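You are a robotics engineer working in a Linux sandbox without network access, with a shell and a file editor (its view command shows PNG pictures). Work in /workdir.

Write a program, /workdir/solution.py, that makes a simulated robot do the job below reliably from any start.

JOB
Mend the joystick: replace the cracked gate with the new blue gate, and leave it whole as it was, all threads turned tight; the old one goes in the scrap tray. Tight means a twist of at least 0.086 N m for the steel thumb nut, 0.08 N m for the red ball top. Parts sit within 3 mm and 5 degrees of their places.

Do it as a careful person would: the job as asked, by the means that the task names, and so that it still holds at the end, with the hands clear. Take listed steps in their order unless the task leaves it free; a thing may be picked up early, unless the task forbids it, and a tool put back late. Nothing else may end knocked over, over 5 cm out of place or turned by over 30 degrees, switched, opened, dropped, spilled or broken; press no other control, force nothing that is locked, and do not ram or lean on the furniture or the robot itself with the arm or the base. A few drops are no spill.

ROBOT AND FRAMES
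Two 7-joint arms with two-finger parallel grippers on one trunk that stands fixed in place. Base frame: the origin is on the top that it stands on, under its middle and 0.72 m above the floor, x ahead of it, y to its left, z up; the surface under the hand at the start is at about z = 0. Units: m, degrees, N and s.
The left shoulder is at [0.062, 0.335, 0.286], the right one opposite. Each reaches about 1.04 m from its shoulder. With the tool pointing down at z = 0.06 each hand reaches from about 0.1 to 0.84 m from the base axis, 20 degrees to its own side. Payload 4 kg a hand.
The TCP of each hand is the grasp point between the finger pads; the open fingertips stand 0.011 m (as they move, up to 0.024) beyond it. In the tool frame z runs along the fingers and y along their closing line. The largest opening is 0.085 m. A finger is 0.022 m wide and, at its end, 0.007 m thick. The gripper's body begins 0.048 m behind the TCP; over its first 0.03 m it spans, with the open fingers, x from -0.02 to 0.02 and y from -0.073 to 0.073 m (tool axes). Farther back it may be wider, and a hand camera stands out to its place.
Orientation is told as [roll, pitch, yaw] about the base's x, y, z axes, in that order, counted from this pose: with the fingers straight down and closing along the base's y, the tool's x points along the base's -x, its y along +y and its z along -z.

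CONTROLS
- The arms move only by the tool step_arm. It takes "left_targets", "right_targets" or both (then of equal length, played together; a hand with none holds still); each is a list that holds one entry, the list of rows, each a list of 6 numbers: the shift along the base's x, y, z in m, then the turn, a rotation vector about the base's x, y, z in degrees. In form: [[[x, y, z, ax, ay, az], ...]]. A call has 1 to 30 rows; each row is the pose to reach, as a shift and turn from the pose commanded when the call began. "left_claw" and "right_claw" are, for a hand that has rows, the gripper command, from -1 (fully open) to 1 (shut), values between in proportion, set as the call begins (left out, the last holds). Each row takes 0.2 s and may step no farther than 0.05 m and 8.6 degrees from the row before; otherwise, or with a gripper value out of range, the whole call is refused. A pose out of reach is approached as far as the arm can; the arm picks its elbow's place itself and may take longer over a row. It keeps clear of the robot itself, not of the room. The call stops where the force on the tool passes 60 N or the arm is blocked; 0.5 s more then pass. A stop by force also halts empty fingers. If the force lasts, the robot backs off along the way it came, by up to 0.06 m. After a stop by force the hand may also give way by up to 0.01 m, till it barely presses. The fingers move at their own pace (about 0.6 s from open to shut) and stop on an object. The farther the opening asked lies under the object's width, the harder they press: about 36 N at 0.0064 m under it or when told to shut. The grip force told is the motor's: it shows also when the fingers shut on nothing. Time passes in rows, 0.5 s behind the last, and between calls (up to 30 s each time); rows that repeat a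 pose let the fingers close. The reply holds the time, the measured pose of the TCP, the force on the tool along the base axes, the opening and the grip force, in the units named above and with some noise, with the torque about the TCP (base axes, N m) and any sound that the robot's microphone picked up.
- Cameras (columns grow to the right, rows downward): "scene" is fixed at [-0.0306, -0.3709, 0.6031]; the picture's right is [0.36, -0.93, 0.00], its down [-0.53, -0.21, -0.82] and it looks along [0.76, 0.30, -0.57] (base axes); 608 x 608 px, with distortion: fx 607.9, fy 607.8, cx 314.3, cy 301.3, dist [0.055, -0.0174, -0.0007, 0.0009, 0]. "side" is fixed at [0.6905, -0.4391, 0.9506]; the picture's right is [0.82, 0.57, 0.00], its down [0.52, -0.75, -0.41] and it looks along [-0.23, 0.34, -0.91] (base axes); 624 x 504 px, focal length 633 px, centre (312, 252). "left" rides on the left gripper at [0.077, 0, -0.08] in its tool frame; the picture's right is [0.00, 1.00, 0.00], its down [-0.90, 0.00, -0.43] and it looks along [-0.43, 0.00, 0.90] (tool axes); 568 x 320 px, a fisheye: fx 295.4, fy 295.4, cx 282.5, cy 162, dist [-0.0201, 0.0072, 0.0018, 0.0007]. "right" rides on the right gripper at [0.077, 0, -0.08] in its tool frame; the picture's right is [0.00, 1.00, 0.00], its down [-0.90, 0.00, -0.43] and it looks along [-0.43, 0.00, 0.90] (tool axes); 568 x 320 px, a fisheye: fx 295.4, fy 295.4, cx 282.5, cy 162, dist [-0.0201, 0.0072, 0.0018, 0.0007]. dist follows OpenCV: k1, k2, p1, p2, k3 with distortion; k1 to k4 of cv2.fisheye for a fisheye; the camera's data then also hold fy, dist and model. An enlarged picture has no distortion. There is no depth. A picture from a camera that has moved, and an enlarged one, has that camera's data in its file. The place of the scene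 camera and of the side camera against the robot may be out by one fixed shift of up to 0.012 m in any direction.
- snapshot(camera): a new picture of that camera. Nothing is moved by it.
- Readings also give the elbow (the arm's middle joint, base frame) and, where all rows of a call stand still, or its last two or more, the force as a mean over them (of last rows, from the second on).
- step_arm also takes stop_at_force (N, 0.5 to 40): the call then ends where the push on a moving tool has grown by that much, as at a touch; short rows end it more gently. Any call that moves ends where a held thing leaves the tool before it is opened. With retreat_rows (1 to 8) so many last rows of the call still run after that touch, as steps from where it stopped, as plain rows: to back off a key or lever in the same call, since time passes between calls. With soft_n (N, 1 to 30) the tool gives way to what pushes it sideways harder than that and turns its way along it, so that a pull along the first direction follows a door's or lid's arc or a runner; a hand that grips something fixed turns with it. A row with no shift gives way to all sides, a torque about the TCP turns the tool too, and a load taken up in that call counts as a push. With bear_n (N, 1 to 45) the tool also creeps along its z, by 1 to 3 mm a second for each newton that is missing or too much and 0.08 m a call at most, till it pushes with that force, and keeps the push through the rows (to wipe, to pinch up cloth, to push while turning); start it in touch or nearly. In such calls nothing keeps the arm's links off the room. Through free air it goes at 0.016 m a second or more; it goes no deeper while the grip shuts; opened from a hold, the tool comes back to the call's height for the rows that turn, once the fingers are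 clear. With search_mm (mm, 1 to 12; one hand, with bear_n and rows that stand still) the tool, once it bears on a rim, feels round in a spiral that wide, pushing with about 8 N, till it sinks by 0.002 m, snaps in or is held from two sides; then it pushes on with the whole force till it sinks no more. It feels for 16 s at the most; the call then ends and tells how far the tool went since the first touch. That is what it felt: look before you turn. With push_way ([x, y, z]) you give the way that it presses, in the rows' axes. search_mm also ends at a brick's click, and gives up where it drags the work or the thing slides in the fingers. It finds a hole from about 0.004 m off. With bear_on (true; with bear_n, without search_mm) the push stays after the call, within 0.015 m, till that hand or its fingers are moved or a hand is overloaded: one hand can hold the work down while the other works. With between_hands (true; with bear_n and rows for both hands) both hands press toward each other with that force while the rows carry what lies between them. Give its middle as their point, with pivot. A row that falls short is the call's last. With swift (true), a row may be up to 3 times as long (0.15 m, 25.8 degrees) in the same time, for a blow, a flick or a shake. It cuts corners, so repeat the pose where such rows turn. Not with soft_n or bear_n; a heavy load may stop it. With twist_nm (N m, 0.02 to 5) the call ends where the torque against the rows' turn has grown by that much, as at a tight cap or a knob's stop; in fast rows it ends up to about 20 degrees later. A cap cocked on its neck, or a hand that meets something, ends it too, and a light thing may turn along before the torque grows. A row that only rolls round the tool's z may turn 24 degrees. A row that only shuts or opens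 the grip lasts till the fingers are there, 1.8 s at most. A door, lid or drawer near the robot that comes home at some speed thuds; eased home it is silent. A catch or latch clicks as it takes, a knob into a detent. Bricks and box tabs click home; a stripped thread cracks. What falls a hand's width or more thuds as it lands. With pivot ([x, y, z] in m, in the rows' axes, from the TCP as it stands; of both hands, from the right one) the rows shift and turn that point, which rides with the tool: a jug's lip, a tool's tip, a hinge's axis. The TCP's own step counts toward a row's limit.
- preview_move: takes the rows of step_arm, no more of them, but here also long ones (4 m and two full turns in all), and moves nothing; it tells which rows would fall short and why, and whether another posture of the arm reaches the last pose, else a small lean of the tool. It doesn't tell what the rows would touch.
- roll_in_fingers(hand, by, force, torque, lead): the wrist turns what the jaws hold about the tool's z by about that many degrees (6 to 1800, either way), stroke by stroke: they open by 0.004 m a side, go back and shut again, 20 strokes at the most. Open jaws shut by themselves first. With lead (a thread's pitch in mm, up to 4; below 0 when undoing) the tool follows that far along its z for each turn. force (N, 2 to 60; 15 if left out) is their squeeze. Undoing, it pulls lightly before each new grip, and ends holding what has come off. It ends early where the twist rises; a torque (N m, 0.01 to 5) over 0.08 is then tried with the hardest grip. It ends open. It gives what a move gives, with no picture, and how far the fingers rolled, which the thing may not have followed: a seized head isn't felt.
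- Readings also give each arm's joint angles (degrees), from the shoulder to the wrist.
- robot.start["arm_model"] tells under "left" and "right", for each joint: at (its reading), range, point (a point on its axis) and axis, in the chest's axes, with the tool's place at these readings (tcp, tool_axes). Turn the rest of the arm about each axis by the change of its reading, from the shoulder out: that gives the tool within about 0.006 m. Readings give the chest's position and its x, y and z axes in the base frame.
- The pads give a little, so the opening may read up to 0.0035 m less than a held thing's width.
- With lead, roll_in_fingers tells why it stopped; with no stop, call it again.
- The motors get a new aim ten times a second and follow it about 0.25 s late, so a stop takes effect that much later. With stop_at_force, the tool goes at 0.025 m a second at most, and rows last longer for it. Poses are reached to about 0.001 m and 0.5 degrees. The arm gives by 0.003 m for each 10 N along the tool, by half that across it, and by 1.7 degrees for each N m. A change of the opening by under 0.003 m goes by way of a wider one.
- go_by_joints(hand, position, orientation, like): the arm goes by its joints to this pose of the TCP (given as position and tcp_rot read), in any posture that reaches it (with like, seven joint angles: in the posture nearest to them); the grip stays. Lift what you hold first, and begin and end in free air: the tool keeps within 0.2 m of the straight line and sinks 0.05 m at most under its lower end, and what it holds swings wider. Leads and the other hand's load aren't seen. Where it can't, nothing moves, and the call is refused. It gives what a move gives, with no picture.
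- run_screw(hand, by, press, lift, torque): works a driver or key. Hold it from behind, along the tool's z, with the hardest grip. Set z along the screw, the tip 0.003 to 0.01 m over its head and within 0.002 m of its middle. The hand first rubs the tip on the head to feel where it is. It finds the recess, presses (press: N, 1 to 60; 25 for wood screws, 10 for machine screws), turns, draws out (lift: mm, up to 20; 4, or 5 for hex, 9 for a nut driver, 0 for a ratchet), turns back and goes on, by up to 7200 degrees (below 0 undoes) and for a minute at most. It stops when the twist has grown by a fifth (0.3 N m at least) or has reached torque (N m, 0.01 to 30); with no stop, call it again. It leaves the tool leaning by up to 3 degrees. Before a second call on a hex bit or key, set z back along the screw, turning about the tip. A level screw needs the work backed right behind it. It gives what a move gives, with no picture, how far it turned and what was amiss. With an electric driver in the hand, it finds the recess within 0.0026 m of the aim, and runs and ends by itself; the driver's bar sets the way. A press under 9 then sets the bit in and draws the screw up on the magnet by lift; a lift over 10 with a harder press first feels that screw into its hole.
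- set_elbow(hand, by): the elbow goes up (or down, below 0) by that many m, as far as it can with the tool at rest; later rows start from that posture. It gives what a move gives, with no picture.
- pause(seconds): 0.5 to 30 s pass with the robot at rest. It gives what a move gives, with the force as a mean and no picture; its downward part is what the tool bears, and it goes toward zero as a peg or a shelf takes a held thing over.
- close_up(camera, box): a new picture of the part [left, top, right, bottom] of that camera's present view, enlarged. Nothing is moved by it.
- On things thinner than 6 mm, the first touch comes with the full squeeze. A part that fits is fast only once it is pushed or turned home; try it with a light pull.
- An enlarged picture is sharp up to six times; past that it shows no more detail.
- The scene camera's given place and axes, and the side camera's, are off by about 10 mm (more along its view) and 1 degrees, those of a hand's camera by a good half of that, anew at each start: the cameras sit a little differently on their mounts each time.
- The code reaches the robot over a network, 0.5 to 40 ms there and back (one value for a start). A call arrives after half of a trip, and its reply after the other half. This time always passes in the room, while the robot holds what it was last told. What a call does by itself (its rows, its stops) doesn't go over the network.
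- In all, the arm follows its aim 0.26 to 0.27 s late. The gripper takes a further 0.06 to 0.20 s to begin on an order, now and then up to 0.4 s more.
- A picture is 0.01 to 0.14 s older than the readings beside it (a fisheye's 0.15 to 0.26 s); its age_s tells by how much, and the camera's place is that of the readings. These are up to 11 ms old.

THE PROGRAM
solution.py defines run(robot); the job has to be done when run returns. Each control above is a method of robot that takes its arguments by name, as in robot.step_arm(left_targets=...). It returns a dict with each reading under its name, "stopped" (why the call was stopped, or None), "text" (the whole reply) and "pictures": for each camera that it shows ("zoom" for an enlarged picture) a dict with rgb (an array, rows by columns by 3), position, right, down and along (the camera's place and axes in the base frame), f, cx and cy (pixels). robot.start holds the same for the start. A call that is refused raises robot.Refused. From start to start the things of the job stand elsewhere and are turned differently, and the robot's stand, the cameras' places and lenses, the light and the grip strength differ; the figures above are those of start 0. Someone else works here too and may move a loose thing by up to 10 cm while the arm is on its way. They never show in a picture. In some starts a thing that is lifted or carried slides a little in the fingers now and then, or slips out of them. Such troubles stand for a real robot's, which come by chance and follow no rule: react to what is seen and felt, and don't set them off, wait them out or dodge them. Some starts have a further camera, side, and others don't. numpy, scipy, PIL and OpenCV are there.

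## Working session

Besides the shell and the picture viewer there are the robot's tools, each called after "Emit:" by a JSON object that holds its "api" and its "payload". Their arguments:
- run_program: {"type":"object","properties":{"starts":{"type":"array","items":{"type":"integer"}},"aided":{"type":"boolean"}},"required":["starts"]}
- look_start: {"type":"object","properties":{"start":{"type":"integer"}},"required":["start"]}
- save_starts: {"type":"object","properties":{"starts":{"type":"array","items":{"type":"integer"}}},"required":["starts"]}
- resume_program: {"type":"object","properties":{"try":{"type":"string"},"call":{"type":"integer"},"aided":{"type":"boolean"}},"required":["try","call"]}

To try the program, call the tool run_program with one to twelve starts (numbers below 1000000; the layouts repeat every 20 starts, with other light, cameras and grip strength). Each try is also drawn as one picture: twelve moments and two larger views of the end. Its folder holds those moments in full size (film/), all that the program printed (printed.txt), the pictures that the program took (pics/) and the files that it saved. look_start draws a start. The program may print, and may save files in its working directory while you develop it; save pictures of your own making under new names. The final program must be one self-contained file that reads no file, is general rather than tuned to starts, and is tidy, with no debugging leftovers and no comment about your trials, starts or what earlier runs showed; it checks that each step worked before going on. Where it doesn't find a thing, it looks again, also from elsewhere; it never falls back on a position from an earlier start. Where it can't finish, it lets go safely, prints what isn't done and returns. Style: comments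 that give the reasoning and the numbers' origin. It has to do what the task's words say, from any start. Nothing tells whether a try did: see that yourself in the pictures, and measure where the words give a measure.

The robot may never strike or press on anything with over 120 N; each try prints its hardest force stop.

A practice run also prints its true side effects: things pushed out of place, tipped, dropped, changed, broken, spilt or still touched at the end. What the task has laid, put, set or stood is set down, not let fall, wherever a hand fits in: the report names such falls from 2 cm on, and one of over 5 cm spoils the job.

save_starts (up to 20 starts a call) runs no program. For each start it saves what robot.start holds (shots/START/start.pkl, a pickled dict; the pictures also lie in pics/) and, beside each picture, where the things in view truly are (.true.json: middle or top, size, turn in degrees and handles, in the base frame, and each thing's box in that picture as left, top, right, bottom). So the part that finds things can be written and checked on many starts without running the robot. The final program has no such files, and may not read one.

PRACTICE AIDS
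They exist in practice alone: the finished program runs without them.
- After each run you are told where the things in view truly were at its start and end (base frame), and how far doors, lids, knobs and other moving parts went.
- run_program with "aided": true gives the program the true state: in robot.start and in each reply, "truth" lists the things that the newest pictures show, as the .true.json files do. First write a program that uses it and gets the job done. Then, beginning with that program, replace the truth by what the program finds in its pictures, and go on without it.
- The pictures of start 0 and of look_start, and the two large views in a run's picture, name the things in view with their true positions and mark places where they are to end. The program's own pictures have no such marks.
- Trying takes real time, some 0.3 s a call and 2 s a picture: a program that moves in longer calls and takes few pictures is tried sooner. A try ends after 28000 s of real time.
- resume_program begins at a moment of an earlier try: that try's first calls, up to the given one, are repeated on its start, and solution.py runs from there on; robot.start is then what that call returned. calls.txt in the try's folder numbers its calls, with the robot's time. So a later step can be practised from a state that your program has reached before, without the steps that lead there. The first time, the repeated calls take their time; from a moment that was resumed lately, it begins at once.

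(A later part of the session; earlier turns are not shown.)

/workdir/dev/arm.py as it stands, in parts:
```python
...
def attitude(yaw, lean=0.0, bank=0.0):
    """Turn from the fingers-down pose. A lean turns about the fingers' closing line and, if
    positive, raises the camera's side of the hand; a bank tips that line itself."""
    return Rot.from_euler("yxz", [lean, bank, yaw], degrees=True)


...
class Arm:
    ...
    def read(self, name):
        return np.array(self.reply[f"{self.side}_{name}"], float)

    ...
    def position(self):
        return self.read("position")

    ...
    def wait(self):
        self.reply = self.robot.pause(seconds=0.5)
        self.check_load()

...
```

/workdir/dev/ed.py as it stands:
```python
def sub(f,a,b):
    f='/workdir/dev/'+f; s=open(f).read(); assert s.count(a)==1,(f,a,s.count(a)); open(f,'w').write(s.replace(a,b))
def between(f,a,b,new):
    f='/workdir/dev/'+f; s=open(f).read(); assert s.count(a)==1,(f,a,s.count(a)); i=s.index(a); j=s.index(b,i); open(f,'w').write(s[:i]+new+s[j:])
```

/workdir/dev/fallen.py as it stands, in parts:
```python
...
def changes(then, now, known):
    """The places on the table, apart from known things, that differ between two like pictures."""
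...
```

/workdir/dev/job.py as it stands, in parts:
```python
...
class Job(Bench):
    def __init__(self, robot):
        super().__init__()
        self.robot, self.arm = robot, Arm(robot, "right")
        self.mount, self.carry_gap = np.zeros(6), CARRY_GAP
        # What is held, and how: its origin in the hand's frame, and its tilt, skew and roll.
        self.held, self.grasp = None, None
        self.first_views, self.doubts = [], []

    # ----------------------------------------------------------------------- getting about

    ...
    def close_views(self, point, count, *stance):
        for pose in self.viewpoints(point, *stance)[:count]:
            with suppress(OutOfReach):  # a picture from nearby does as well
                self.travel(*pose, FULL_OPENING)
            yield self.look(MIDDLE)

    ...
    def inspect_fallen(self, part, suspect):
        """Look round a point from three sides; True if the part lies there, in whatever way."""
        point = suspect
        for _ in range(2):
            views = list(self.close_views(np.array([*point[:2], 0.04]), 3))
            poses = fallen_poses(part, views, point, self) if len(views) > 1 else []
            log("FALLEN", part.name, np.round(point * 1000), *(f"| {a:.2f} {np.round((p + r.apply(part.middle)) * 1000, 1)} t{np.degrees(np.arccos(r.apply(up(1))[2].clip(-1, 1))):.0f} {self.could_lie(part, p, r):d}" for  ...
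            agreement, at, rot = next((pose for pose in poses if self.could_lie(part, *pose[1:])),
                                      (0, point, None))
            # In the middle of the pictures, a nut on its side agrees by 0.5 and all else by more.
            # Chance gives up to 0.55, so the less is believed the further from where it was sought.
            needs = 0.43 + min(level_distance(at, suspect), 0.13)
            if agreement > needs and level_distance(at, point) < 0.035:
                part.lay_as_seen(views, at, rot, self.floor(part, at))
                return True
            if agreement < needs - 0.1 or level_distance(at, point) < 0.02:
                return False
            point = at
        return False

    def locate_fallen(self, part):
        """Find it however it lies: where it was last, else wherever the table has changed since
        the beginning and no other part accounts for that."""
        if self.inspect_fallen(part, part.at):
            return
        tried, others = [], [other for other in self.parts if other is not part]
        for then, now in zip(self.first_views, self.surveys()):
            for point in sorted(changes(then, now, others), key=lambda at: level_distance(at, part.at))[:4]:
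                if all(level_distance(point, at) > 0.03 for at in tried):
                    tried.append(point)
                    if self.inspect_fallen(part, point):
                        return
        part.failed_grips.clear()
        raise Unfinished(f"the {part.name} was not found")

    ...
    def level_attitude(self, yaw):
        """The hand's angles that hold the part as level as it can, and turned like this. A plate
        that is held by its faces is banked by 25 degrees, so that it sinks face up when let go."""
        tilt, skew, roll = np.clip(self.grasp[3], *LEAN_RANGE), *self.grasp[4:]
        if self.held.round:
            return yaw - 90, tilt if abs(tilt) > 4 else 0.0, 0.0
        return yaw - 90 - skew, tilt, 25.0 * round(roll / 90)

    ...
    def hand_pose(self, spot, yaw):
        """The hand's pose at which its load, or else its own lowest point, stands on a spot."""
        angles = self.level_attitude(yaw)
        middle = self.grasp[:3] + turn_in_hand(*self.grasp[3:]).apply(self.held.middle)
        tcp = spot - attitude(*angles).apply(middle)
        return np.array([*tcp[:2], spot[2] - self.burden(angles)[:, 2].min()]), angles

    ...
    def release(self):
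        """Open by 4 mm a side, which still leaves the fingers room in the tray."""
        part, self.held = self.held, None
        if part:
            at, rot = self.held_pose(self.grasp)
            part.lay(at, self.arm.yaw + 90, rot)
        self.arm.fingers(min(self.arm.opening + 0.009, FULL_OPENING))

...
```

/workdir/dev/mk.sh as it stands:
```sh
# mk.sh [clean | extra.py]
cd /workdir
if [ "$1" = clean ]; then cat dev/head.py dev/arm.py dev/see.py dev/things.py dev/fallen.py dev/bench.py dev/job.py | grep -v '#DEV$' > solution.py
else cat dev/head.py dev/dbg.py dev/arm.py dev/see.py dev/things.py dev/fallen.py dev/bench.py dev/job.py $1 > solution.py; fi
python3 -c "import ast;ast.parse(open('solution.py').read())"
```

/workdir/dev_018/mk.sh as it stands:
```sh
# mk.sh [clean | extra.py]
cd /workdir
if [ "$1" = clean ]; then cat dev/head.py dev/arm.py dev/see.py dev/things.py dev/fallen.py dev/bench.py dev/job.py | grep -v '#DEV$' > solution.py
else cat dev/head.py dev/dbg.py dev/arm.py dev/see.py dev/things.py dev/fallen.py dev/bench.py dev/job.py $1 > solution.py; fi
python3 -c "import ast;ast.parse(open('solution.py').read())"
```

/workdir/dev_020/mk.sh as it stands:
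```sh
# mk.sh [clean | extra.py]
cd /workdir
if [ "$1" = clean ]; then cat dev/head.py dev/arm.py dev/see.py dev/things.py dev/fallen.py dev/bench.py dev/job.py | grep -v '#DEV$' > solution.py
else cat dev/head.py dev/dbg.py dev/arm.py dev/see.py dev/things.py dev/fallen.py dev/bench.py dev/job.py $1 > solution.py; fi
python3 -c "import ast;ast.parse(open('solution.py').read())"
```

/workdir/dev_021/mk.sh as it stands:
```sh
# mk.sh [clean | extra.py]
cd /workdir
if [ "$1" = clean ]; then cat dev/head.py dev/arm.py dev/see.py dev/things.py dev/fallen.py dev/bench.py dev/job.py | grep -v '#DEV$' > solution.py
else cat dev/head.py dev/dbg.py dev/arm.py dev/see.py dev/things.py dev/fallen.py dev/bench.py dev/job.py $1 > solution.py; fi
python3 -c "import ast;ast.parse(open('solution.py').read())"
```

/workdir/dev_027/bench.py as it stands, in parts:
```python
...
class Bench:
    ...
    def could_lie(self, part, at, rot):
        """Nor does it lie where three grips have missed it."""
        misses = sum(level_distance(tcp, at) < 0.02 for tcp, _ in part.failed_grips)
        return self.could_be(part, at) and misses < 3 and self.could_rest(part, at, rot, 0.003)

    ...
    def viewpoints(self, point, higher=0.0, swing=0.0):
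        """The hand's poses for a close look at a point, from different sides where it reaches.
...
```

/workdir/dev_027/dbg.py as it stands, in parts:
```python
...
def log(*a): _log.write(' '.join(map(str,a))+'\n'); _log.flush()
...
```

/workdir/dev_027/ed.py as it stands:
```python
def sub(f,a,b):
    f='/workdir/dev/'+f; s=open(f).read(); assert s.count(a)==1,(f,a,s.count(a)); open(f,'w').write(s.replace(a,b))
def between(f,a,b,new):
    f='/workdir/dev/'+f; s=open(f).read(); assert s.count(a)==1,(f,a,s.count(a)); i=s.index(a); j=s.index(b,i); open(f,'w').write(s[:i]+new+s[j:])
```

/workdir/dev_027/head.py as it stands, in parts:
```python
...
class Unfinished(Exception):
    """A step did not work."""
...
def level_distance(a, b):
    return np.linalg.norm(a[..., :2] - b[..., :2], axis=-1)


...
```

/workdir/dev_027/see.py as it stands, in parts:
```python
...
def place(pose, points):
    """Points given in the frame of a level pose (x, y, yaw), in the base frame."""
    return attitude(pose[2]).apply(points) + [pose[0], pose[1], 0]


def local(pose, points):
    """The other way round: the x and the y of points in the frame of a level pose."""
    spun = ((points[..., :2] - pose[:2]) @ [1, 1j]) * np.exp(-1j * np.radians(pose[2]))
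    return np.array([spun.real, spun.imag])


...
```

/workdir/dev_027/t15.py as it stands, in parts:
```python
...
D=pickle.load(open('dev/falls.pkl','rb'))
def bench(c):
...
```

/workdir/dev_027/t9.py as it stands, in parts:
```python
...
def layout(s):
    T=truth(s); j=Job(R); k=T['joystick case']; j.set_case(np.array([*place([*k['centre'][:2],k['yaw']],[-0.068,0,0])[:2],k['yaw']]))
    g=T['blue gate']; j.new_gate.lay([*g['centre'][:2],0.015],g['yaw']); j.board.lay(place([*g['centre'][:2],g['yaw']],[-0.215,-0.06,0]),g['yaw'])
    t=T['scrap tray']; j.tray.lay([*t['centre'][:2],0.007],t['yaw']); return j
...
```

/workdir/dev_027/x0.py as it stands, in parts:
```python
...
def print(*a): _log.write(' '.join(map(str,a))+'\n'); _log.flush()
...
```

```bash
cd /workdir && python3 - <<'E'
exec(open('dev/ed.py').read())
sub('job.py','tilt, 25.0 * round(roll / 90)','tilt, roll / 5')
sub('job.py','is banked by 25 degrees, so that it sinks face up when let go','is banked by 18 degrees, so that it tips face up when let go')
sub('job.py','''        tcp = spot - attitude(*angles).apply(middle)
''','''        middle[1] += 0.02 * self.grasp[5] / 90  # by so much a plate on edge moves as it tips over
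        tcp = spot - attitude(*angles).apply(middle)
''')
E
OMP_NUM_THREADS=1 python3 dev/t30.py | grep 0.006; sleep 400; cat dev/tmp/t29_*.txt | sort -n | tail -n +14
```

```text
4 260 t42 z66 [ 28. -11.] ([-3.0, -19.0], 96, [-80.0, 0.0, 47.0], 12, 0.006) spot [  11. -151.] [-85.  12.  18.] tcpz 0.075 slant 72 top 0.154 reach 1.00 n24 0.9s
7 262 t40 z58 [-27.   7.] ([-2.0, 19.0], 90, [-91.0, 0.0, -25.0], -1, 0.006) spot [-131. -112.] [-89.  -1. -18.] tcpz 0.073 slant 72 top 0.142 reach 1.00 n28 2.5s
10 263 t61 z74 [ 5. 21.] ([17.0, 5.0], 111, [-146.0, 0.0, -29.0], 0, 0.006) spot [ 14. 151.] [ 90.  -0. -18.] tcpz 0.075 slant 72 top 0.143 reach 1.00 n34 1.8s
15 267 t42 z60 [-28.   2.] ([-4.0, 18.0], 93, [-99.0, 0.0, -24.0], 1, 0.006) spot [-130. -122.] [183.   1. -18.] tcpz 0.073 slant 72 top 0.142 reach 1.00 n31 1.6s
22 270 t43 z67 [-27.  19.] ([-3.0, 18.0], 99, [-59.0, 0.0, -23.0], -13, 0.006) spot [  8. 152.] [102. -13. -18.] tcpz 0.073 slant 72 top 0.152 reach 1.00 n45 2.4s
23 270 t42 z66 [-28.  17.] ([-3.0, 19.0], 99, [-60.0, 0.0, -24.0], -12, 0.006) spot [  8. 152.] [102. -12. -18.] tcpz 0.073 slant 72 top 0.152 reach 1.00 n45 2.3s
24 270 t42 z66 [-28.  12.] ([-4.0, 20.0], 100, [-60.0, 0.0, -24.0], -12, 0.006) spot [  9. 153.] [102. -12. -18.] tcpz 0.073 slant 72 top 0.152 reach 1.00 n44 2.6s
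25 270 t42 z65 [-28.   8.] ([-4.0, 19.0], 99, [-60.0, 0.0, -24.0], -12, 0.006) spot [  9. 153.] [102. -12. -18.] tcpz 0.073 slant 72 top 0.151 reach 1.00 n44 2.4s
30 272 t55 z75 [ 4. 19.] ([19.0, -1.0], 109, [-141.0, 0.0, -34.0], 4, 0.006) spot [  0. 158.] [100.   4. -18.] tcpz 0.075 slant 72 top 0.142 reach 1.00 n37 1.9s
33 272 t43 z60 [28. -5.] ([-3.0, -17.0], 89, [-62.0, 0.0, 47.0], 1, 0.006) spot [ -0. 158.] [100.   1.  18.] tcpz 0.075 slant 72 top 0.152 reach 1.00 n50 0.9s
40 315 t42 z59 [27. -3.] ([-3.0, -18.0], 88, [-79.0, 0.0, 47.0], 1, 0.006) spot [-13. 144.] [95.  1. 18.] tcpz 0.075 slant 72 top 0.151 reach 1.00 n49 1.1s
43 318 t55 z75 [  4. -17.] ([18.0, 8.0], 110, [179.0, 0.0, 34.0], -4, 0.006) spot [ 14. 146.] [92. -4. 18.] tcpz 0.075 slant 72 top 0.143 reach 1.00 n48 1.3s
45 318 t42 z59 [-28.  -8.] ([-4.0, -17.0], 92, [-97.0, 0.0, -24.0], 1, 0.006) spot [ 14. 146.] [ 92.   1. -18.] tcpz 0.073 slant 72 top 0.139 reach 1.00 n43 1.7s
7 262 high t40 z58 d18 lie1 41s  0.57 e0.8 a1 t41 | 0.56 e0.7 a0 t41   TOP  0.57 e0.8 a1 t41 
7 262 low t40 z58 d18 lie1 33s  0.58 e1.0 a1 t42 | 0.40 e58.5 a62 t51   TOP  0.58 e1.0 a1 t42 
8 262 high t2 z54 d32 lie1 40s  0.66 e0.3 a2 t0 | 0.66 e0.3 a2 t0   TOP  0.66 e0.3 a2 t0 
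9 263 high t43 z79 d6 lie1 28s  0.44 e0.8 a5 t48 | 0.44 e0.9 a5 t48   TOP  0.53 e40.4 a75 t11 
9 263 low t43 z79 d6 lie1 36s  0.43 e13.8 a61 t56 | 0.32 e4.7 a8 t51   TOP  0.51 e41.4 a75 t8 
10 263 high t61 z74 d8 lie1 37s  0.59 e0.4 a0 t61 | 0.59 e0.4 a0 t61   TOP  0.59 e0.4 a0 t61 
11 263 high t0 z54 d28 lie1 30s  0.61 e0.7 a1 t0 | 0.61 e0.7 a1 t0   TOP  0.61 e0.7 a1 t0 
12 263 high t9 z62 d17 lie1 29s  0.70 e0.9 a0 t10 | 0.70 e0.9 a0 t10   TOP  0.70 e0.9 a0 t10 
12 263 low t9 z62 d17 lie1 28s  0.72 e0.5 a1 t9 | 0.72 e0.5 a1 t9   TOP  0.72 e0.5 a1 t9 
13 263 high t1 z65 d0 lie1 29s  0.74 e0.6 a2 t0 | 0.74 e0.6 a2 t0   TOP  0.74 e0.6 a2 t0 
13 263 low t1 z65 d0 lie1 28s  0.75 e0.4 a2 t0 | 0.76 e0.4 a2 t0   TOP  0.75 e0.4 a2 t0 
14 263 high t2 z52 d10 lie1 28s  0.67 e0.8 a3 t0 | 0.67 e0.8 a3 t0   TOP  0.67 e0.8 a3 t0 
14 263 low t2 z52 d10 lie1 28s  0.72 e0.8 a3 t0 | 0.72 e0.8 a3 t0   TOP  0.72 e0.8 a3 t0 
15 267 high t42 z60 d7 lie1 26s  0.51 e2.7 a1 t43 | 0.51 e2.8 a1 t43   TOP  0.57 e32.4 a43 t0 
15 267 low t42 z60 d7 lie1 28s  0.48 e1.6 a1 t42 | 0.40 e55.3 a68 t53   TOP  0.49 e31.9 a43 t0 
16 267 high t2 z54 d32 lie1 29s  0.60 e1.0 a3 t0 | 0.60 e0.9 a3 t0   TOP  0.60 e58.3 a13 t10 
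17 267 high t30 z81 d10 lie1 29s  0.64 e0.8 a0 t31 | 0.64 e0.8 a0 t31   TOP  0.64 e0.8 a0 t31 
17 267 low t30 z81 d10 lie1 28s  0.58 e0.7 a2 t30 | 0.58 e0.7 a2 t30   TOP  0.58 e0.7 a2 t30 
18 267 high t12 z60 d13 lie1 27s  0.70 e0.9 a0 t12 | 0.69 e0.9 a0 t12   TOP  0.70 e0.9 a0 t12 
18 267 low t12 z60 d13 lie1 27s  0.69 e0.8 a3 t15 | 0.69 e0.8 a3 t15   TOP  0.69 e0.8 a3 t15 
19 267 high t1 z65 d6 lie1 26s  0.65 e1.1 a1 t0 | 0.65 e1.1 a1 t0   TOP  0.65 e1.1 a1 t0 
19 267 low t1 z65 d6 lie1 30s  0.65 e0.7 a1 t0 | 0.65 e0.7 a1 t0   TOP  0.65 e0.7 a1 t0 
20 270 high t3 z54 d33 lie1 30s  0.68 e0.7 a4 t0 | 0.68 e0.7 a4 t0   TOP  0.68 e0.7 a4 t0 
20 270 low t3 z54 d33 lie1 26s  0.69 e0.6 a4 t0 | 0.68 e0.6 a4 t0   TOP  0.69 e0.6 a4 t0 
21 270 high t0 z54 d1 lie1 30s  0.62 e0.7 a1 t0 | 0.62 e0.7 a1 t0   TOP  0.62 e0.7 a1 t0 
21 270 low t0 z54 d1 lie1 26s  0.65 e0.7 a1 t0 | 0.65 e0.7 a1 t0   TOP  0.65 e0.7 a1 t0 
22 270 high t43 z67 d24 lie1 28s  0.46 e1.6 a0 t43 | 0.46 e1.6 a0 t43   TOP  0.56 e41.8 a43 t0 
22 270 low t43 z67 d24 lie1 32s  0.40 e60.9 a57 t50 | 0.37 e64.7 a58 t50   TOP  0.51 e40.8 a38 t6 
23 270 high t42 z66 d1 lie1 28s  0.49 e1.0 a0 t43 | 0.49 e1.0 a0 t43   TOP  0.52 e40.9 a43 t0 
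24 270 high t42 z66 d2 lie1 27s  0.53 e1.4 a0 t43 | 0.53 e1.4 a0 t43   TOP  0.57 e37.0 a43 t0 
26 270 high t1 z54 d30 lie1 28s  0.66 e0.9 a1 t0 | 0.66 e0.9 a1 t0   TOP  0.66 e0.9 a1 t0 
```

```bash
cd /workdir && cat > dev/t31.py <<'E'
__name__='x'; exec(open('dev/t9.py').read())
for L in (0,3,7,13):
    j=layout(L)
    for name,p in (('gate',j.new_gate.at),('tray',j.tray.at),('left',place(j.board.pose,[0.1,0.15,0])),('right',place(j.board.pose,[0.2,-0.15,0])),('near',place(j.board.pose,[-0.3,-0.15,0]))):
        print(L,name,np.round(p[:2],2),[sum(t[2]<0.29 for t,a in j.viewpoints(np.array([*p[:2],0.04]),h,s)) for h in (0,0.06) for s in (0,30,-25)])
E
OMP_NUM_THREADS=1 python3 dev/t31.py | sed 's/np.int64//g'; OMP_NUM_THREADS=1 python3 - <<'E'
import sys; sys.argv=['x','none']; exec(open('dev/t15.py').read())
for i in (166,):
    c=D[i]; j,part,views=bench(c); tc,ty,tilt=c['T'][c['key']]; print(c['run'],c['point'],tc,ty,tilt,j.case)
    for p in j.parts: print(p.name,np.round(p.at,3),p.on_stack)
    at=tc-part.middle; print(j.could_lie(part,at,attitude(ty)))
E
```

```text
0 gate [ 0.86 -0.13] [(5), (3), (3), (4), (3), (3)]
0 tray [ 0.43 -0.18] [(4), (5), (5), (4), (5), (5)]
0 left [ 0.74 -0.05] [(4), (5), (2), (4), (5), (3)]
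0 right [ 0.87 -0.34] [(5), (4), (4), (5), (3), (3)]
0 near [ 0.37 -0.38] [(3), (4), (4), (3), (4), (4)]
3 gate [ 0.85 -0.14] [(5), (4), (4), (5), (3), (3)]
3 tray [ 0.41 -0.17] [(3), (5), (5), (4), (5), (5)]
3 left [ 0.73 -0.05] [(4), (5), (3), (3), (5), (4)]
3 right [ 0.83 -0.36] [(5), (4), (5), (5), (4), (5)]
3 near [ 0.33 -0.36] [(3), (4), (4), (3), (4), (4)]
7 gate [ 0.84 -0.12] [(5), (4), (4), (5), (3), (3)]
7 tray [ 0.4  -0.17] [(3), (5), (5), (3), (5), (5)]
7 left [ 0.72 -0.04] [(4), (5), (2), (3), (5), (4)]
7 right [ 0.83 -0.33] [(5), (4), (5), (5), (4), (5)]
7 near [ 0.33 -0.36] [(3), (4), (4), (3), (4), (4)]
13 gate [ 0.86 -0.12] [(5), (3), (4), (4), (3), (3)]
13 tray [ 0.42 -0.16] [(4), (5), (5), (4), (5), (5)]
13 left [ 0.74 -0.04] [(4), (5), (3), (4), (5), (4)]
13 right [ 0.85 -0.33] [(5), (4), (5), (5), (4), (4)]
13 near [ 0.35 -0.35] [(3), (4), (4), (3), (4), (4)]
runs/021_start218 [ 0.573 -0.236  0.08 ] [ 0.572 -0.236  0.05 ] -7.0 0.0 [ 0.57303057 -0.2350471  -7.13141787]
ball top [ 0.637 -0.123  0.007] False
dust sleeve [ 0.698 -0.132  0.007] False
first thumb nut [ 0.508 -0.111  0.007] False
second thumb nut [ 0.563 -0.115  0.007] False
gate cover [ 0.573 -0.236  0.08 ] False
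cracked gate [ 0.403 -0.18   0.011] False
blue gate [ 0.573 -0.235  0.037] True
True
```

```bash
cd /workdir && python3 - <<'E'
exec(open('dev/ed.py').read())
sub('job.py','''        self.first_views, self.doubts = [], []
''','''        self.first_views, self.doubts = [], []
        self.swings = itertools.cycle((30, -25, 0))  # a repeated look is taken from other sides
''')
between('job.py','''        """Look round a point from three sides; True''','''            poses = fallen_poses''','''        """Look round a point from three sides; True if the part lies there, in whatever way. A plate
        is looked at from 6 cm further up, so that all of it shows even if it leans on the shaft."""
        point = suspect
        for _ in range(2):
            stance = 0.0 if part.round else 0.06, next(self.swings)
            views = list(self.close_views(np.array([*point[:2], 0.04]), 3, *stance))
''')
between('job.py','''            # In the middle of the pictures, a nut on its side''','''            if agreement > needs and''','''            # In the middle of the pictures, a nut on its side agrees by 0.5, a steep cover by 0.44, and
            # all else by more. Chance gives as much, so less is believed far from where it was sought.
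            needs = (0.43 if part.round else 0.41) + min(level_distance(at, suspect), 0.13)
''')
sub('job.py','''        """Find it however it lies: where it was last, else wherever the table has changed since
        the beginning and no other part accounts for that."""''','''        """Find it however it lies: where it was last, else wherever the table has changed since
        the beginning and no other part accounts for that, else on the stack."""''')
sub('job.py','''            for point in sorted(changes(then, now, others), key=lambda at: level_distance(at, part.at))[:4]:
''','''            points = sorted(changes(then, now, others), key=lambda at: level_distance(at, part.at))
            for point in (*points[:4], place(self.case, part.seat)):
''')
E
sleep 420; cat dev/tmp/t29_*.txt | sort -n | awk '$1>26'; pgrep -f t29.py
```

```text
27 270 high t14 z54 d48 lie1 27s  0.68 e1.1 a0 t14 | 0.68 e1.1 a0 t14   TOP  0.68 e1.1 a0 t14 
27 270 low t14 z54 d48 lie1 30s  0.61 e1.0 a1 t14 | 0.61 e1.0 a1 t14   TOP  0.61 e1.0 a1 t14 
28 272 high t13 z64 d4 lie1 27s  0.66 e0.4 a1 t14 | 0.66 e0.4 a1 t14   TOP  0.66 e0.4 a1 t14 
29 272 high t37 z43 d58 lie1 28s  0.59 e2.3 a0 t37 | 0.43 e131.8 a86 t49   TOP  0.59 e2.3 a0 t37 
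30 272 high t55 z75 d8 lie1 28s  0.48 e1.4 a0 t56 | 0.46 e1.4 a1 t56   TOP  0.56 e36.8 a91 t0 
30 272 low t55 z75 d8 lie1 31s  0.49 e0.7 a0 t56 | 0.41 e3.3 a3 t58   TOP  0.54 e36.8 a88 t8 
31 272 high t1 z54 d28 lie1 30s  0.60 e1.0 a1 t0 | 0.60 e1.1 a1 t0   TOP  0.60 e1.0 a1 t0 
32 272 high t33 z41 d68 lie1 28s  0.54 e2.2 a1 t33 | 0.54 e90.4 a75 t66   TOP  0.56 e105.1 a35 t6 
33 272 high t43 z60 d8 lie1 27s  0.44 e2.5 a0 t43 | 0.44 e2.5 a0 t43   TOP  0.56 e31.5 a43 t0 
33 272 low t43 z60 d8 lie1 29s  0.46 e1.4 a1 t43 | 0.46 e1.4 a1 t43   TOP  0.46 e1.4 a1 t43 
34 272 high t23 z55 d28 lie1 27s  0.70 e1.0 a0 t24 | 0.70 e1.0 a0 t24   TOP  0.70 e1.0 a0 t24 
35 274 high t0 z65 d0 lie1 24s  0.72 e0.7 a1 t0 | 0.72 e0.7 a1 t0   TOP  0.72 e0.7 a1 t0 
35 274 low t0 z65 d0 lie1 25s  0.74 e0.9 a1 t0 | 0.74 e0.9 a1 t0   TOP  0.74 e0.9 a1 t0 
36 274 high t2 z53 d25 lie1 27s  0.71 e1.1 a3 t0 | 0.71 e1.0 a3 t0   TOP  0.71 e1.1 a3 t0 
36 274 low t2 z53 d25 lie1 29s  0.76 e0.7 a3 t0 | 0.76 e0.6 a3 t0   TOP  0.76 e0.7 a3 t0 
37 274 high t1 z54 d20 lie1 30s  0.61 e1.1 a1 t0 | 0.61 e1.1 a1 t0   TOP  0.61 e1.1 a1 t0 
37 274 low t1 z54 d20 lie1 29s  0.73 e0.8 a1 t0 | 0.73 e0.8 a1 t0   TOP  0.73 e0.8 a1 t0 
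38 274 high t5 z59 d15 lie1 25s  0.64 e1.3 a0 t6 | 0.63 e1.3 a0 t6   TOP  0.64 e1.3 a0 t6 
38 274 low t5 z59 d15 lie1 25s  0.73 e0.4 a1 t7 | 0.73 e0.5 a1 t7   TOP  0.73 e0.4 a1 t7 
39 315 high t23 z65 d3 lie1 34s  0.62 e0.3 a0 t23 | 0.62 e0.3 a0 t23   TOP  0.62 e0.3 a0 t23 
40 315 high t42 z59 d23 lie1 30s  0.56 e2.1 a0 t43 | 0.55 e2.1 a0 t43   TOP  0.56 e2.1 a0 t43 
41 315 high t33 z55 d27 lie1 32s  0.57 e1.2 a0 t33 | 0.57 e1.2 a0 t33   TOP  0.57 e1.2 a0 t33 
42 318 high t22 z64 d10 lie1 34s  0.63 e1.4 a1 t24 | 0.63 e1.1 a1 t22   TOP  0.63 e1.4 a1 t24 
42 318 low t22 z64 d10 lie1 31s  0.65 e1.0 a1 t22 | 0.65 e0.9 a1 t22   TOP  0.65 e1.0 a1 t22 
43 318 high t55 z75 d9 lie1 34s  0.58 e1.6 a0 t56 | 0.58 e1.7 a0 t56   TOP  0.58 e1.6 a0 t56 
43 318 low t55 z75 d9 lie1 33s  0.58 e1.5 a0 t56 | 0.31 e20.4 a110 t23   TOP  0.58 e1.5 a0 t56 
44 318 high t1 z54 d27 lie1 35s  0.57 e1.3 a1 t0 | 0.57 e1.3 a1 t0   TOP  0.57 e1.3 a1 t0 
45 318 high t42 z59 d10 lie1 34s  0.47 e2.3 a1 t43 | 0.40 e27.2 a27 t65   TOP  0.51 e32.0 a43 t0 
46 318 high t1 z54 d30 lie1 34s  0.65 e0.7 a1 t0 | 0.65 e0.7 a1 t0   TOP  0.65 e0.7 a1 t0 
47 318 low t23 z64 d9 lie1 34s  0.63 e0.9 a2 t22 | 0.63 e0.9 a1 t24   TOP  0.63 e0.9 a2 t22 
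48 318 high t22 z64 d0 lie1 33s  0.63 e0.7 a0 t23 | 0.63 e0.7 a1 t23   TOP  0.63 e0.7 a0 t23 
48 318 low t22 z64 d0 lie1 33s  0.66 e0.9 a0 t22 | 0.66 e0.9 a0 t23   TOP  0.66 e0.9 a0 t22 
3635
```

```bash
cd /workdir && pkill -f t29.py; cat > dev/e9.py <<'E'



# ---- experiment: plates slip beside the shaft so that they lean on it; no truth is used
_carry=Job.carry; _left={'gate cover':2,'cracked gate':1,'blue gate':1}
def carry(job,tcp,angles):
    p=job.held; rng=np.random.default_rng(int(abs(job.arm.position[0])*1e9))
    if _left.get(p.name) and abs(job.grasp[5])<1 and abs(job.grasp[3])<10 and level_distance(job.held_at if p.name!='blue gate' and _left[p.name]>(p is job.cover) else tcp,job.case)<0.03:
        _left[p.name]-=1
        _carry(job,*job.hand_pose(place(job.case,[rng.choice([-1,1])*rng.uniform(0.016,0.022),rng.uniform(-0.012,0.012),0.07]),job.case[2]+rng.uniform(-10,10)))
        log('INJECT',p.name,np.round(local(job.case,job.held_at)*1000)); job.release(); job.arm.wait(); job.arm.wait()
        raise Unfinished('it slipped (injected)')
    _carry(job,tcp,angles)
Job.carry=carry
E
sh dev/mk.sh dev/e9.py
```

```text
(no output)
```

Emit:
{"api": "run_program", "payload": {"starts": [280,283,287,292,295,298], "aided": true}}

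```text
start 280: the program ran to its end; ended at 1766 s after 804 calls; force stops 0; side effects: none; picture: runs/028_start280/film.png
truly, at the start (base frame, m): joystick case middle [0.663, -0.158, 0.05], turned 1.0 degrees; blue gate middle [0.864, -0.127, 0.02], turned 5.0 degrees; clear gate cover middle [0.595, -0.16, 0.05], turned 1.0 degrees; white dust sleeve middle [0.595, -0.16, 0.067], turned 1.0 degrees; steel thumb nut middle [0.595, -0.2, 0.059], turned 1.0 degrees; steel thumb nut middle [0.594, -0.12, 0.059], turned 1.0 degrees; red ball top middle [0.595, -0.16, 0.099], turned 1.0 degrees; cracked gate middle [0.595, -0.16, 0.042], turned 1.0 degrees; scrap top [0.427, -0.185, 0.011], turned 5.0 degrees; leaflet middle [0.57, 0.162, 0.133], turned -13.0 degrees; scrap tray middle [0.427, -0.185, 0.02], turned 5.0 degrees; orange t-shirt middle [0.181, 0.008, 0.028]
truly, at the end (base frame, m): joystick case middle [0.663, -0.158, 0.05], turned 1.0 degrees; blue gate middle [0.595, -0.159, 0.042], turned 0.0 degrees; clear gate cover middle [0.595, -0.159, 0.05], turned 0.0 degrees; white dust sleeve middle [0.595, -0.159, 0.067], turned 1.0 degrees; steel thumb nut middle [0.596, -0.199, 0.059], turned -20.0 degrees; steel thumb nut middle [0.595, -0.119, 0.059], turned -18.0 degrees; red ball top middle [0.595, -0.159, 0.099], turned -9.0 degrees; cracked gate middle [0.428, -0.184, 0.016], turned -175.0 degrees; scrap top [0.428, -0.185, 0.011], turned 5.0 degrees; joystick repair board middle [0.656, -0.206, 0.008], turned 5.0 degrees; scrap tray middle [0.428, -0.185, 0.02], turned 5.0 degrees; leaflet middle [0.57, 0.162, 0.133], turned -13.0 degrees
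Trouble with the gate cover: it slipped (injected).
Trouble with the cracked gate: it slipped (injected).
solution.py:1081: UserWarning: Gimbal lock detected. Setting third angle to zero since it is not possible to uniquely determine all angles.
  ways = [*pinches_on_plate(part), *pinches_on_faces(part)]
Trouble with the gate cover: it slipped (injected).
The joystick is mended.

start 283: the program ran to its end; ended at 1691 s after 769 calls; force stops 0; side effects: none; picture: runs/028_start283/film.png
truly, at the start (base frame, m): joystick case middle [0.629, -0.241, 0.05], turned 5.0 degrees; blue gate middle [0.846, -0.145, 0.02], turned 0.0 degrees; clear gate cover middle [0.561, -0.247, 0.05], turned 5.0 degrees; white dust sleeve middle [0.561, -0.247, 0.067], turned 5.0 degrees; steel thumb nut middle [0.565, -0.287, 0.059], turned 5.0 degrees; steel thumb nut middle [0.557, -0.208, 0.059], turned 5.0 degrees; red ball top middle [0.561, -0.247, 0.099], turned 5.0 degrees; cracked gate middle [0.561, -0.247, 0.042], turned 5.0 degrees; scrap top [0.406, -0.167, 0.011], turned 0.0 degrees; leaflet middle [0.525, 0.145, 0.133], turned 3.0 degrees; scrap tray middle [0.406, -0.167, 0.02], turned 0.0 degrees; joystick repair board middle [0.631, -0.206, 0.008], turned 0.0 degrees; orange t-shirt middle [0.181, 0.008, 0.028]
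truly, at the end (base frame, m): joystick case middle [0.628, -0.24, 0.05], turned 5.0 degrees; blue gate middle [0.56, -0.245, 0.042], turned 5.0 degrees; clear gate cover middle [0.56, -0.245, 0.05], turned -175.0 degrees; white dust sleeve middle [0.561, -0.245, 0.067], turned 10.0 degrees; steel thumb nut middle [0.564, -0.285, 0.059], turned -15.0 degrees; steel thumb nut middle [0.557, -0.205, 0.059], turned -14.0 degrees; red ball top middle [0.56, -0.245, 0.099], turned 11.0 degrees; cracked gate middle [0.405, -0.166, 0.016], turned -179.0 degrees; scrap top [0.406, -0.167, 0.011], turned 0.0 degrees; joystick repair board middle [0.631, -0.206, 0.008], turned 0.0 degrees; scrap tray middle [0.406, -0.167, 0.02], turned 0.0 degrees; leaflet middle [0.525, 0.145, 0.133], turned 3.0 degrees
Trouble with the gate cover: it slipped (injected).
Trouble with the cracked gate: it slipped (injected).
Trouble with the gate cover: it slipped out of the fingers.
The joystick is mended.

start 287: the program ran to its end; ended at 1145 s after 410 calls; force stops 0; side effects: as cover is still touched; picture: runs/028_start287/film.png
truly, at the start (base frame, m): joystick case middle [0.64, -0.224, 0.05], turned -8.0 degrees; blue gate middle [0.837, -0.124, 0.02], turned 3.0 degrees; clear gate cover middle [0.572, -0.214, 0.05], turned -8.0 degrees; white dust sleeve middle [0.572, -0.214, 0.067], turned -8.0 degrees; steel thumb nut middle [0.567, -0.254, 0.059], turned -8.0 degrees; steel thumb nut middle [0.578, -0.174, 0.059], turned -8.0 degrees; red ball top middle [0.572, -0.214, 0.099], turned -8.0 degrees; cracked gate middle [0.572, -0.214, 0.042], turned -8.0 degrees; scrap top [0.399, -0.167, 0.011], turned 3.0 degrees; leaflet middle [0.617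, 0.16, 0.133], turned -9.0 degrees; scrap tray middle [0.399, -0.167, 0.02], turned 3.0 degrees; joystick repair board middle [0.626, -0.195, 0.008], turned 3.0 degrees; orange t-shirt middle [0.181, 0.008, 0.028]
truly, at the end (base frame, m): joystick case middle [0.64, -0.224, 0.05], turned -8.0 degrees; blue gate middle [0.837, -0.125, 0.02], turned 3.0 degrees; clear gate cover middle [0.599, -0.183, 0.33], turned -84.0 degrees; white dust sleeve middle [0.707, -0.115, 0.021], turned 3.0 degrees; steel thumb nut middle [0.528, -0.325, 0.013], turned 9.0 degrees; steel thumb nut middle [0.576, -0.093, 0.013], turned 166.0 degrees; red ball top middle [0.646, -0.104, 0.023], turned -8.0 degrees; cracked gate middle [0.573, -0.214, 0.042], turned -9.0 degrees; scrap top [0.399, -0.168, 0.011], turned 3.0 degrees; joystick repair board middle [0.626, -0.196, 0.008], turned 3.0 degrees; scrap tray middle [0.399, -0.168, 0.02], turned 3.0 degrees; leaflet middle [0.617, 0.16, 0.133], turned -9.0 degrees
Trouble with the gate cover: it slipped (injected).
Trouble with the gate cover: the fingers did not close on the gate cover.
Trouble with the gate cover: the fingers did not close on the gate cover.
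Trouble with the gate cover: the fingers did not close on the gate cover.
Trouble with the gate cover: the fingers did not close on the gate cover.
Trouble with the gate cover: the fingers did not close on the gate cover.
Trouble with the gate cover: the fingers did not close on the gate cover.
Trouble with the gate cover: the fingers did not close on the gate cover.
Stopped: gave up on the gate cover. Not done: take off the gate cover; lay the cracked gate in the scrap tray; fit the blue gate; fit the gate cover; fit the second thumb nut; fit the first thumb nut; fit the dust sleeve; fit the ball top; check the scrap tray.

start 292: the program ran to its end; ended at 587 s after 269 calls; force stops 0; side effects: as cover is still touched; picture: runs/028_start292/film.png
truly, at the start (base frame, m): joystick case middle [0.66, -0.167, 0.05], turned 28.0 degrees; blue gate middle [0.847, -0.063, 0.02], turned 10.0 degrees; clear gate cover middle [0.6, -0.199, 0.05], turned 28.0 degrees; white dust sleeve middle [0.6, -0.199, 0.067], turned 28.0 degrees; steel thumb nut middle [0.619, -0.234, 0.059], turned 28.0 degrees; steel thumb nut middle [0.582, -0.163, 0.059], turned 28.0 degrees; red ball top middle [0.6, -0.199, 0.099], turned 28.0 degrees; cracked gate middle [0.6, -0.199, 0.042], turned 28.0 degrees; scrap top [0.417, -0.159, 0.011], turned 10.0 degrees; scrap tray middle [0.417, -0.159, 0.02], turned 10.0 degrees; leaflet middle [0.656, 0.185, 0.133], turned 0.0 degrees; joystick repair board middle [0.646, -0.159, 0.008], turned 10.0 degrees; orange t-shirt middle [0.181, 0.008, 0.028]
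truly, at the end (base frame, m): joystick case middle [0.661, -0.168, 0.05], turned 28.0 degrees; blue gate middle [0.848, -0.063, 0.02], turned 10.0 degrees; clear gate cover middle [0.609, -0.147, 0.337], turned 35.0 degrees; white dust sleeve middle [0.523, -0.297, 0.021], turned 10.0 degrees; steel thumb nut middle [0.722, -0.272, 0.013], turned 64.0 degrees; steel thumb nut middle [0.464, -0.308, 0.013], turned 63.0 degrees; red ball top middle [0.49, -0.253, 0.023], turned 35.0 degrees; cracked gate middle [0.601, -0.199, 0.042], turned 28.0 degrees; scrap top [0.418, -0.16, 0.011], turned 10.0 degrees; joystick repair board middle [0.646, -0.16, 0.008], turned 10.0 degrees; scrap tray middle [0.418, -0.16, 0.02], turned 10.0 degrees
Trouble with the gate cover: it slipped (injected).
Trouble with the gate cover: the gate cover met something on its way.
Trouble with the gate cover: it found no way there; nothing moved.
Trouble with the gate cover: it found no way there; nothing moved.
Trouble with the gate cover: it found no way there; nothing moved.
Trouble with the gate cover: it found no way there; nothing moved.
Trouble with the gate cover: it found no way there; nothing moved.
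Trouble with the gate cover: it found no way there; nothing moved.
Stopped: gave up on the gate cover. Not done: take off the gate cover; lay the cracked gate in the scrap tray; fit the blue gate; fit the gate cover; fit the second thumb nut; fit the first thumb nut; fit the dust sleeve; fit the ball top; check the scrap tray.

start 295: the program ran to its end; ended at 1759 s after 773 calls; force stops 0; side effects: none; picture: runs/028_start295/film.png
truly, at the start (base frame, m): joystick case middle [0.666, -0.191, 0.05], turned 11.0 degrees; blue gate middle [0.849, -0.102, 0.02], turned 5.0 degrees; clear gate cover middle [0.6, -0.204, 0.05], turned 11.0 degrees; white dust sleeve middle [0.6, -0.204, 0.067], turned 11.0 degrees; steel thumb nut middle [0.607, -0.244, 0.059], turned 11.0 degrees; steel thumb nut middle [0.592, -0.165, 0.059], turned 11.0 degrees; red ball top middle [0.6, -0.204, 0.099], turned 11.0 degrees; cracked gate middle [0.6, -0.204, 0.042], turned 11.0 degrees; scrap top [0.412, -0.157, 0.011], turned 5.0 degrees; leaflet middle [0.682, 0.169, 0.133], turned 17.0 degrees; scrap tray middle [0.412, -0.157, 0.02], turned 5.0 degrees; joystick repair board middle [0.639, -0.179, 0.008], turned 5.0 degrees
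truly, at the end (base frame, m): joystick case middle [0.667, -0.191, 0.05], turned 11.0 degrees; blue gate middle [0.599, -0.205, 0.042], turned 11.0 degrees; clear gate cover middle [0.6, -0.204, 0.05], turned 11.0 degrees; white dust sleeve middle [0.6, -0.204, 0.067], turned 11.0 degrees; steel thumb nut middle [0.607, -0.244, 0.059], turned -4.0 degrees; steel thumb nut middle [0.592, -0.165, 0.059], turned -6.0 degrees; red ball top middle [0.6, -0.204, 0.099], turned 18.0 degrees; cracked gate middle [0.414, -0.156, 0.016], turned -175.0 degrees; scrap top [0.414, -0.157, 0.011], turned 5.0 degrees; joystick repair board middle [0.64, -0.179, 0.008], turned 5.0 degrees; scrap tray middle [0.414, -0.157, 0.02], turned 5.0 degrees
Trouble with the gate cover: it slipped (injected).
Trouble with the cracked gate: it slipped (injected).
Trouble with the gate cover: it slipped (injected).
The joystick is mended.

start 298: the program ran to its end; ended at 1732 s after 760 calls; force stops 0; side effects: none; picture: runs/028_start298/film.png
truly, at the start (base frame, m): joystick case middle [0.64, -0.243, 0.05], turned -8.0 degrees; blue gate middle [0.843, -0.146, 0.02], turned 2.0 degrees; clear gate cover middle [0.572, -0.234, 0.05], turned -8.0 degrees; white dust sleeve middle [0.572, -0.234, 0.067], turned -8.0 degrees; steel thumb nut middle [0.567, -0.273, 0.059], turned -8.0 degrees; steel thumb nut middle [0.577, -0.194, 0.059], turned -8.0 degrees; red ball top middle [0.572, -0.234, 0.099], turned -8.0 degrees; cracked gate middle [0.572, -0.234, 0.042], turned -8.0 degrees; scrap top [0.404, -0.181, 0.011], turned 2.0 degrees; leaflet middle [0.67, 0.122, 0.133], turned 18.0 degrees; scrap tray middle [0.404, -0.181, 0.02], turned 2.0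 degrees; joystick repair board middle [0.63, -0.213, 0.008], turned 2.0 degrees; orange t-shirt middle [0.181, 0.008, 0.028]
truly, at the end (base frame, m): joystick case middle [0.639, -0.242, 0.05], turned -8.0 degrees; blue gate middle [0.57, -0.234, 0.042], turned -8.0 degrees; clear gate cover middle [0.571, -0.233, 0.05], turned -8.0 degrees; white dust sleeve middle [0.571, -0.233, 0.067], turned -10.0 degrees; steel thumb nut middle [0.566, -0.273, 0.059], turned -28.0 degrees; steel thumb nut middle [0.577, -0.193, 0.059], turned -28.0 degrees; red ball top middle [0.571, -0.233, 0.099], turned -18.0 degrees; cracked gate middle [0.403, -0.178, 0.016], turned 1.0 degrees; scrap top [0.403, -0.181, 0.011], turned 2.0 degrees; joystick repair board middle [0.63, -0.213, 0.008], turned 2.0 degrees; scrap tray middle [0.403, -0.181, 0.02], turned 2.0 degrees; leaflet middle [0.67, 0.122, 0.133], turned 18.0 degrees
Trouble with the gate cover: it slipped (injected).
Trouble with the cracked gate: it slipped (injected).
Trouble with the gate cover: it slipped (injected).
The joystick is mended.
```

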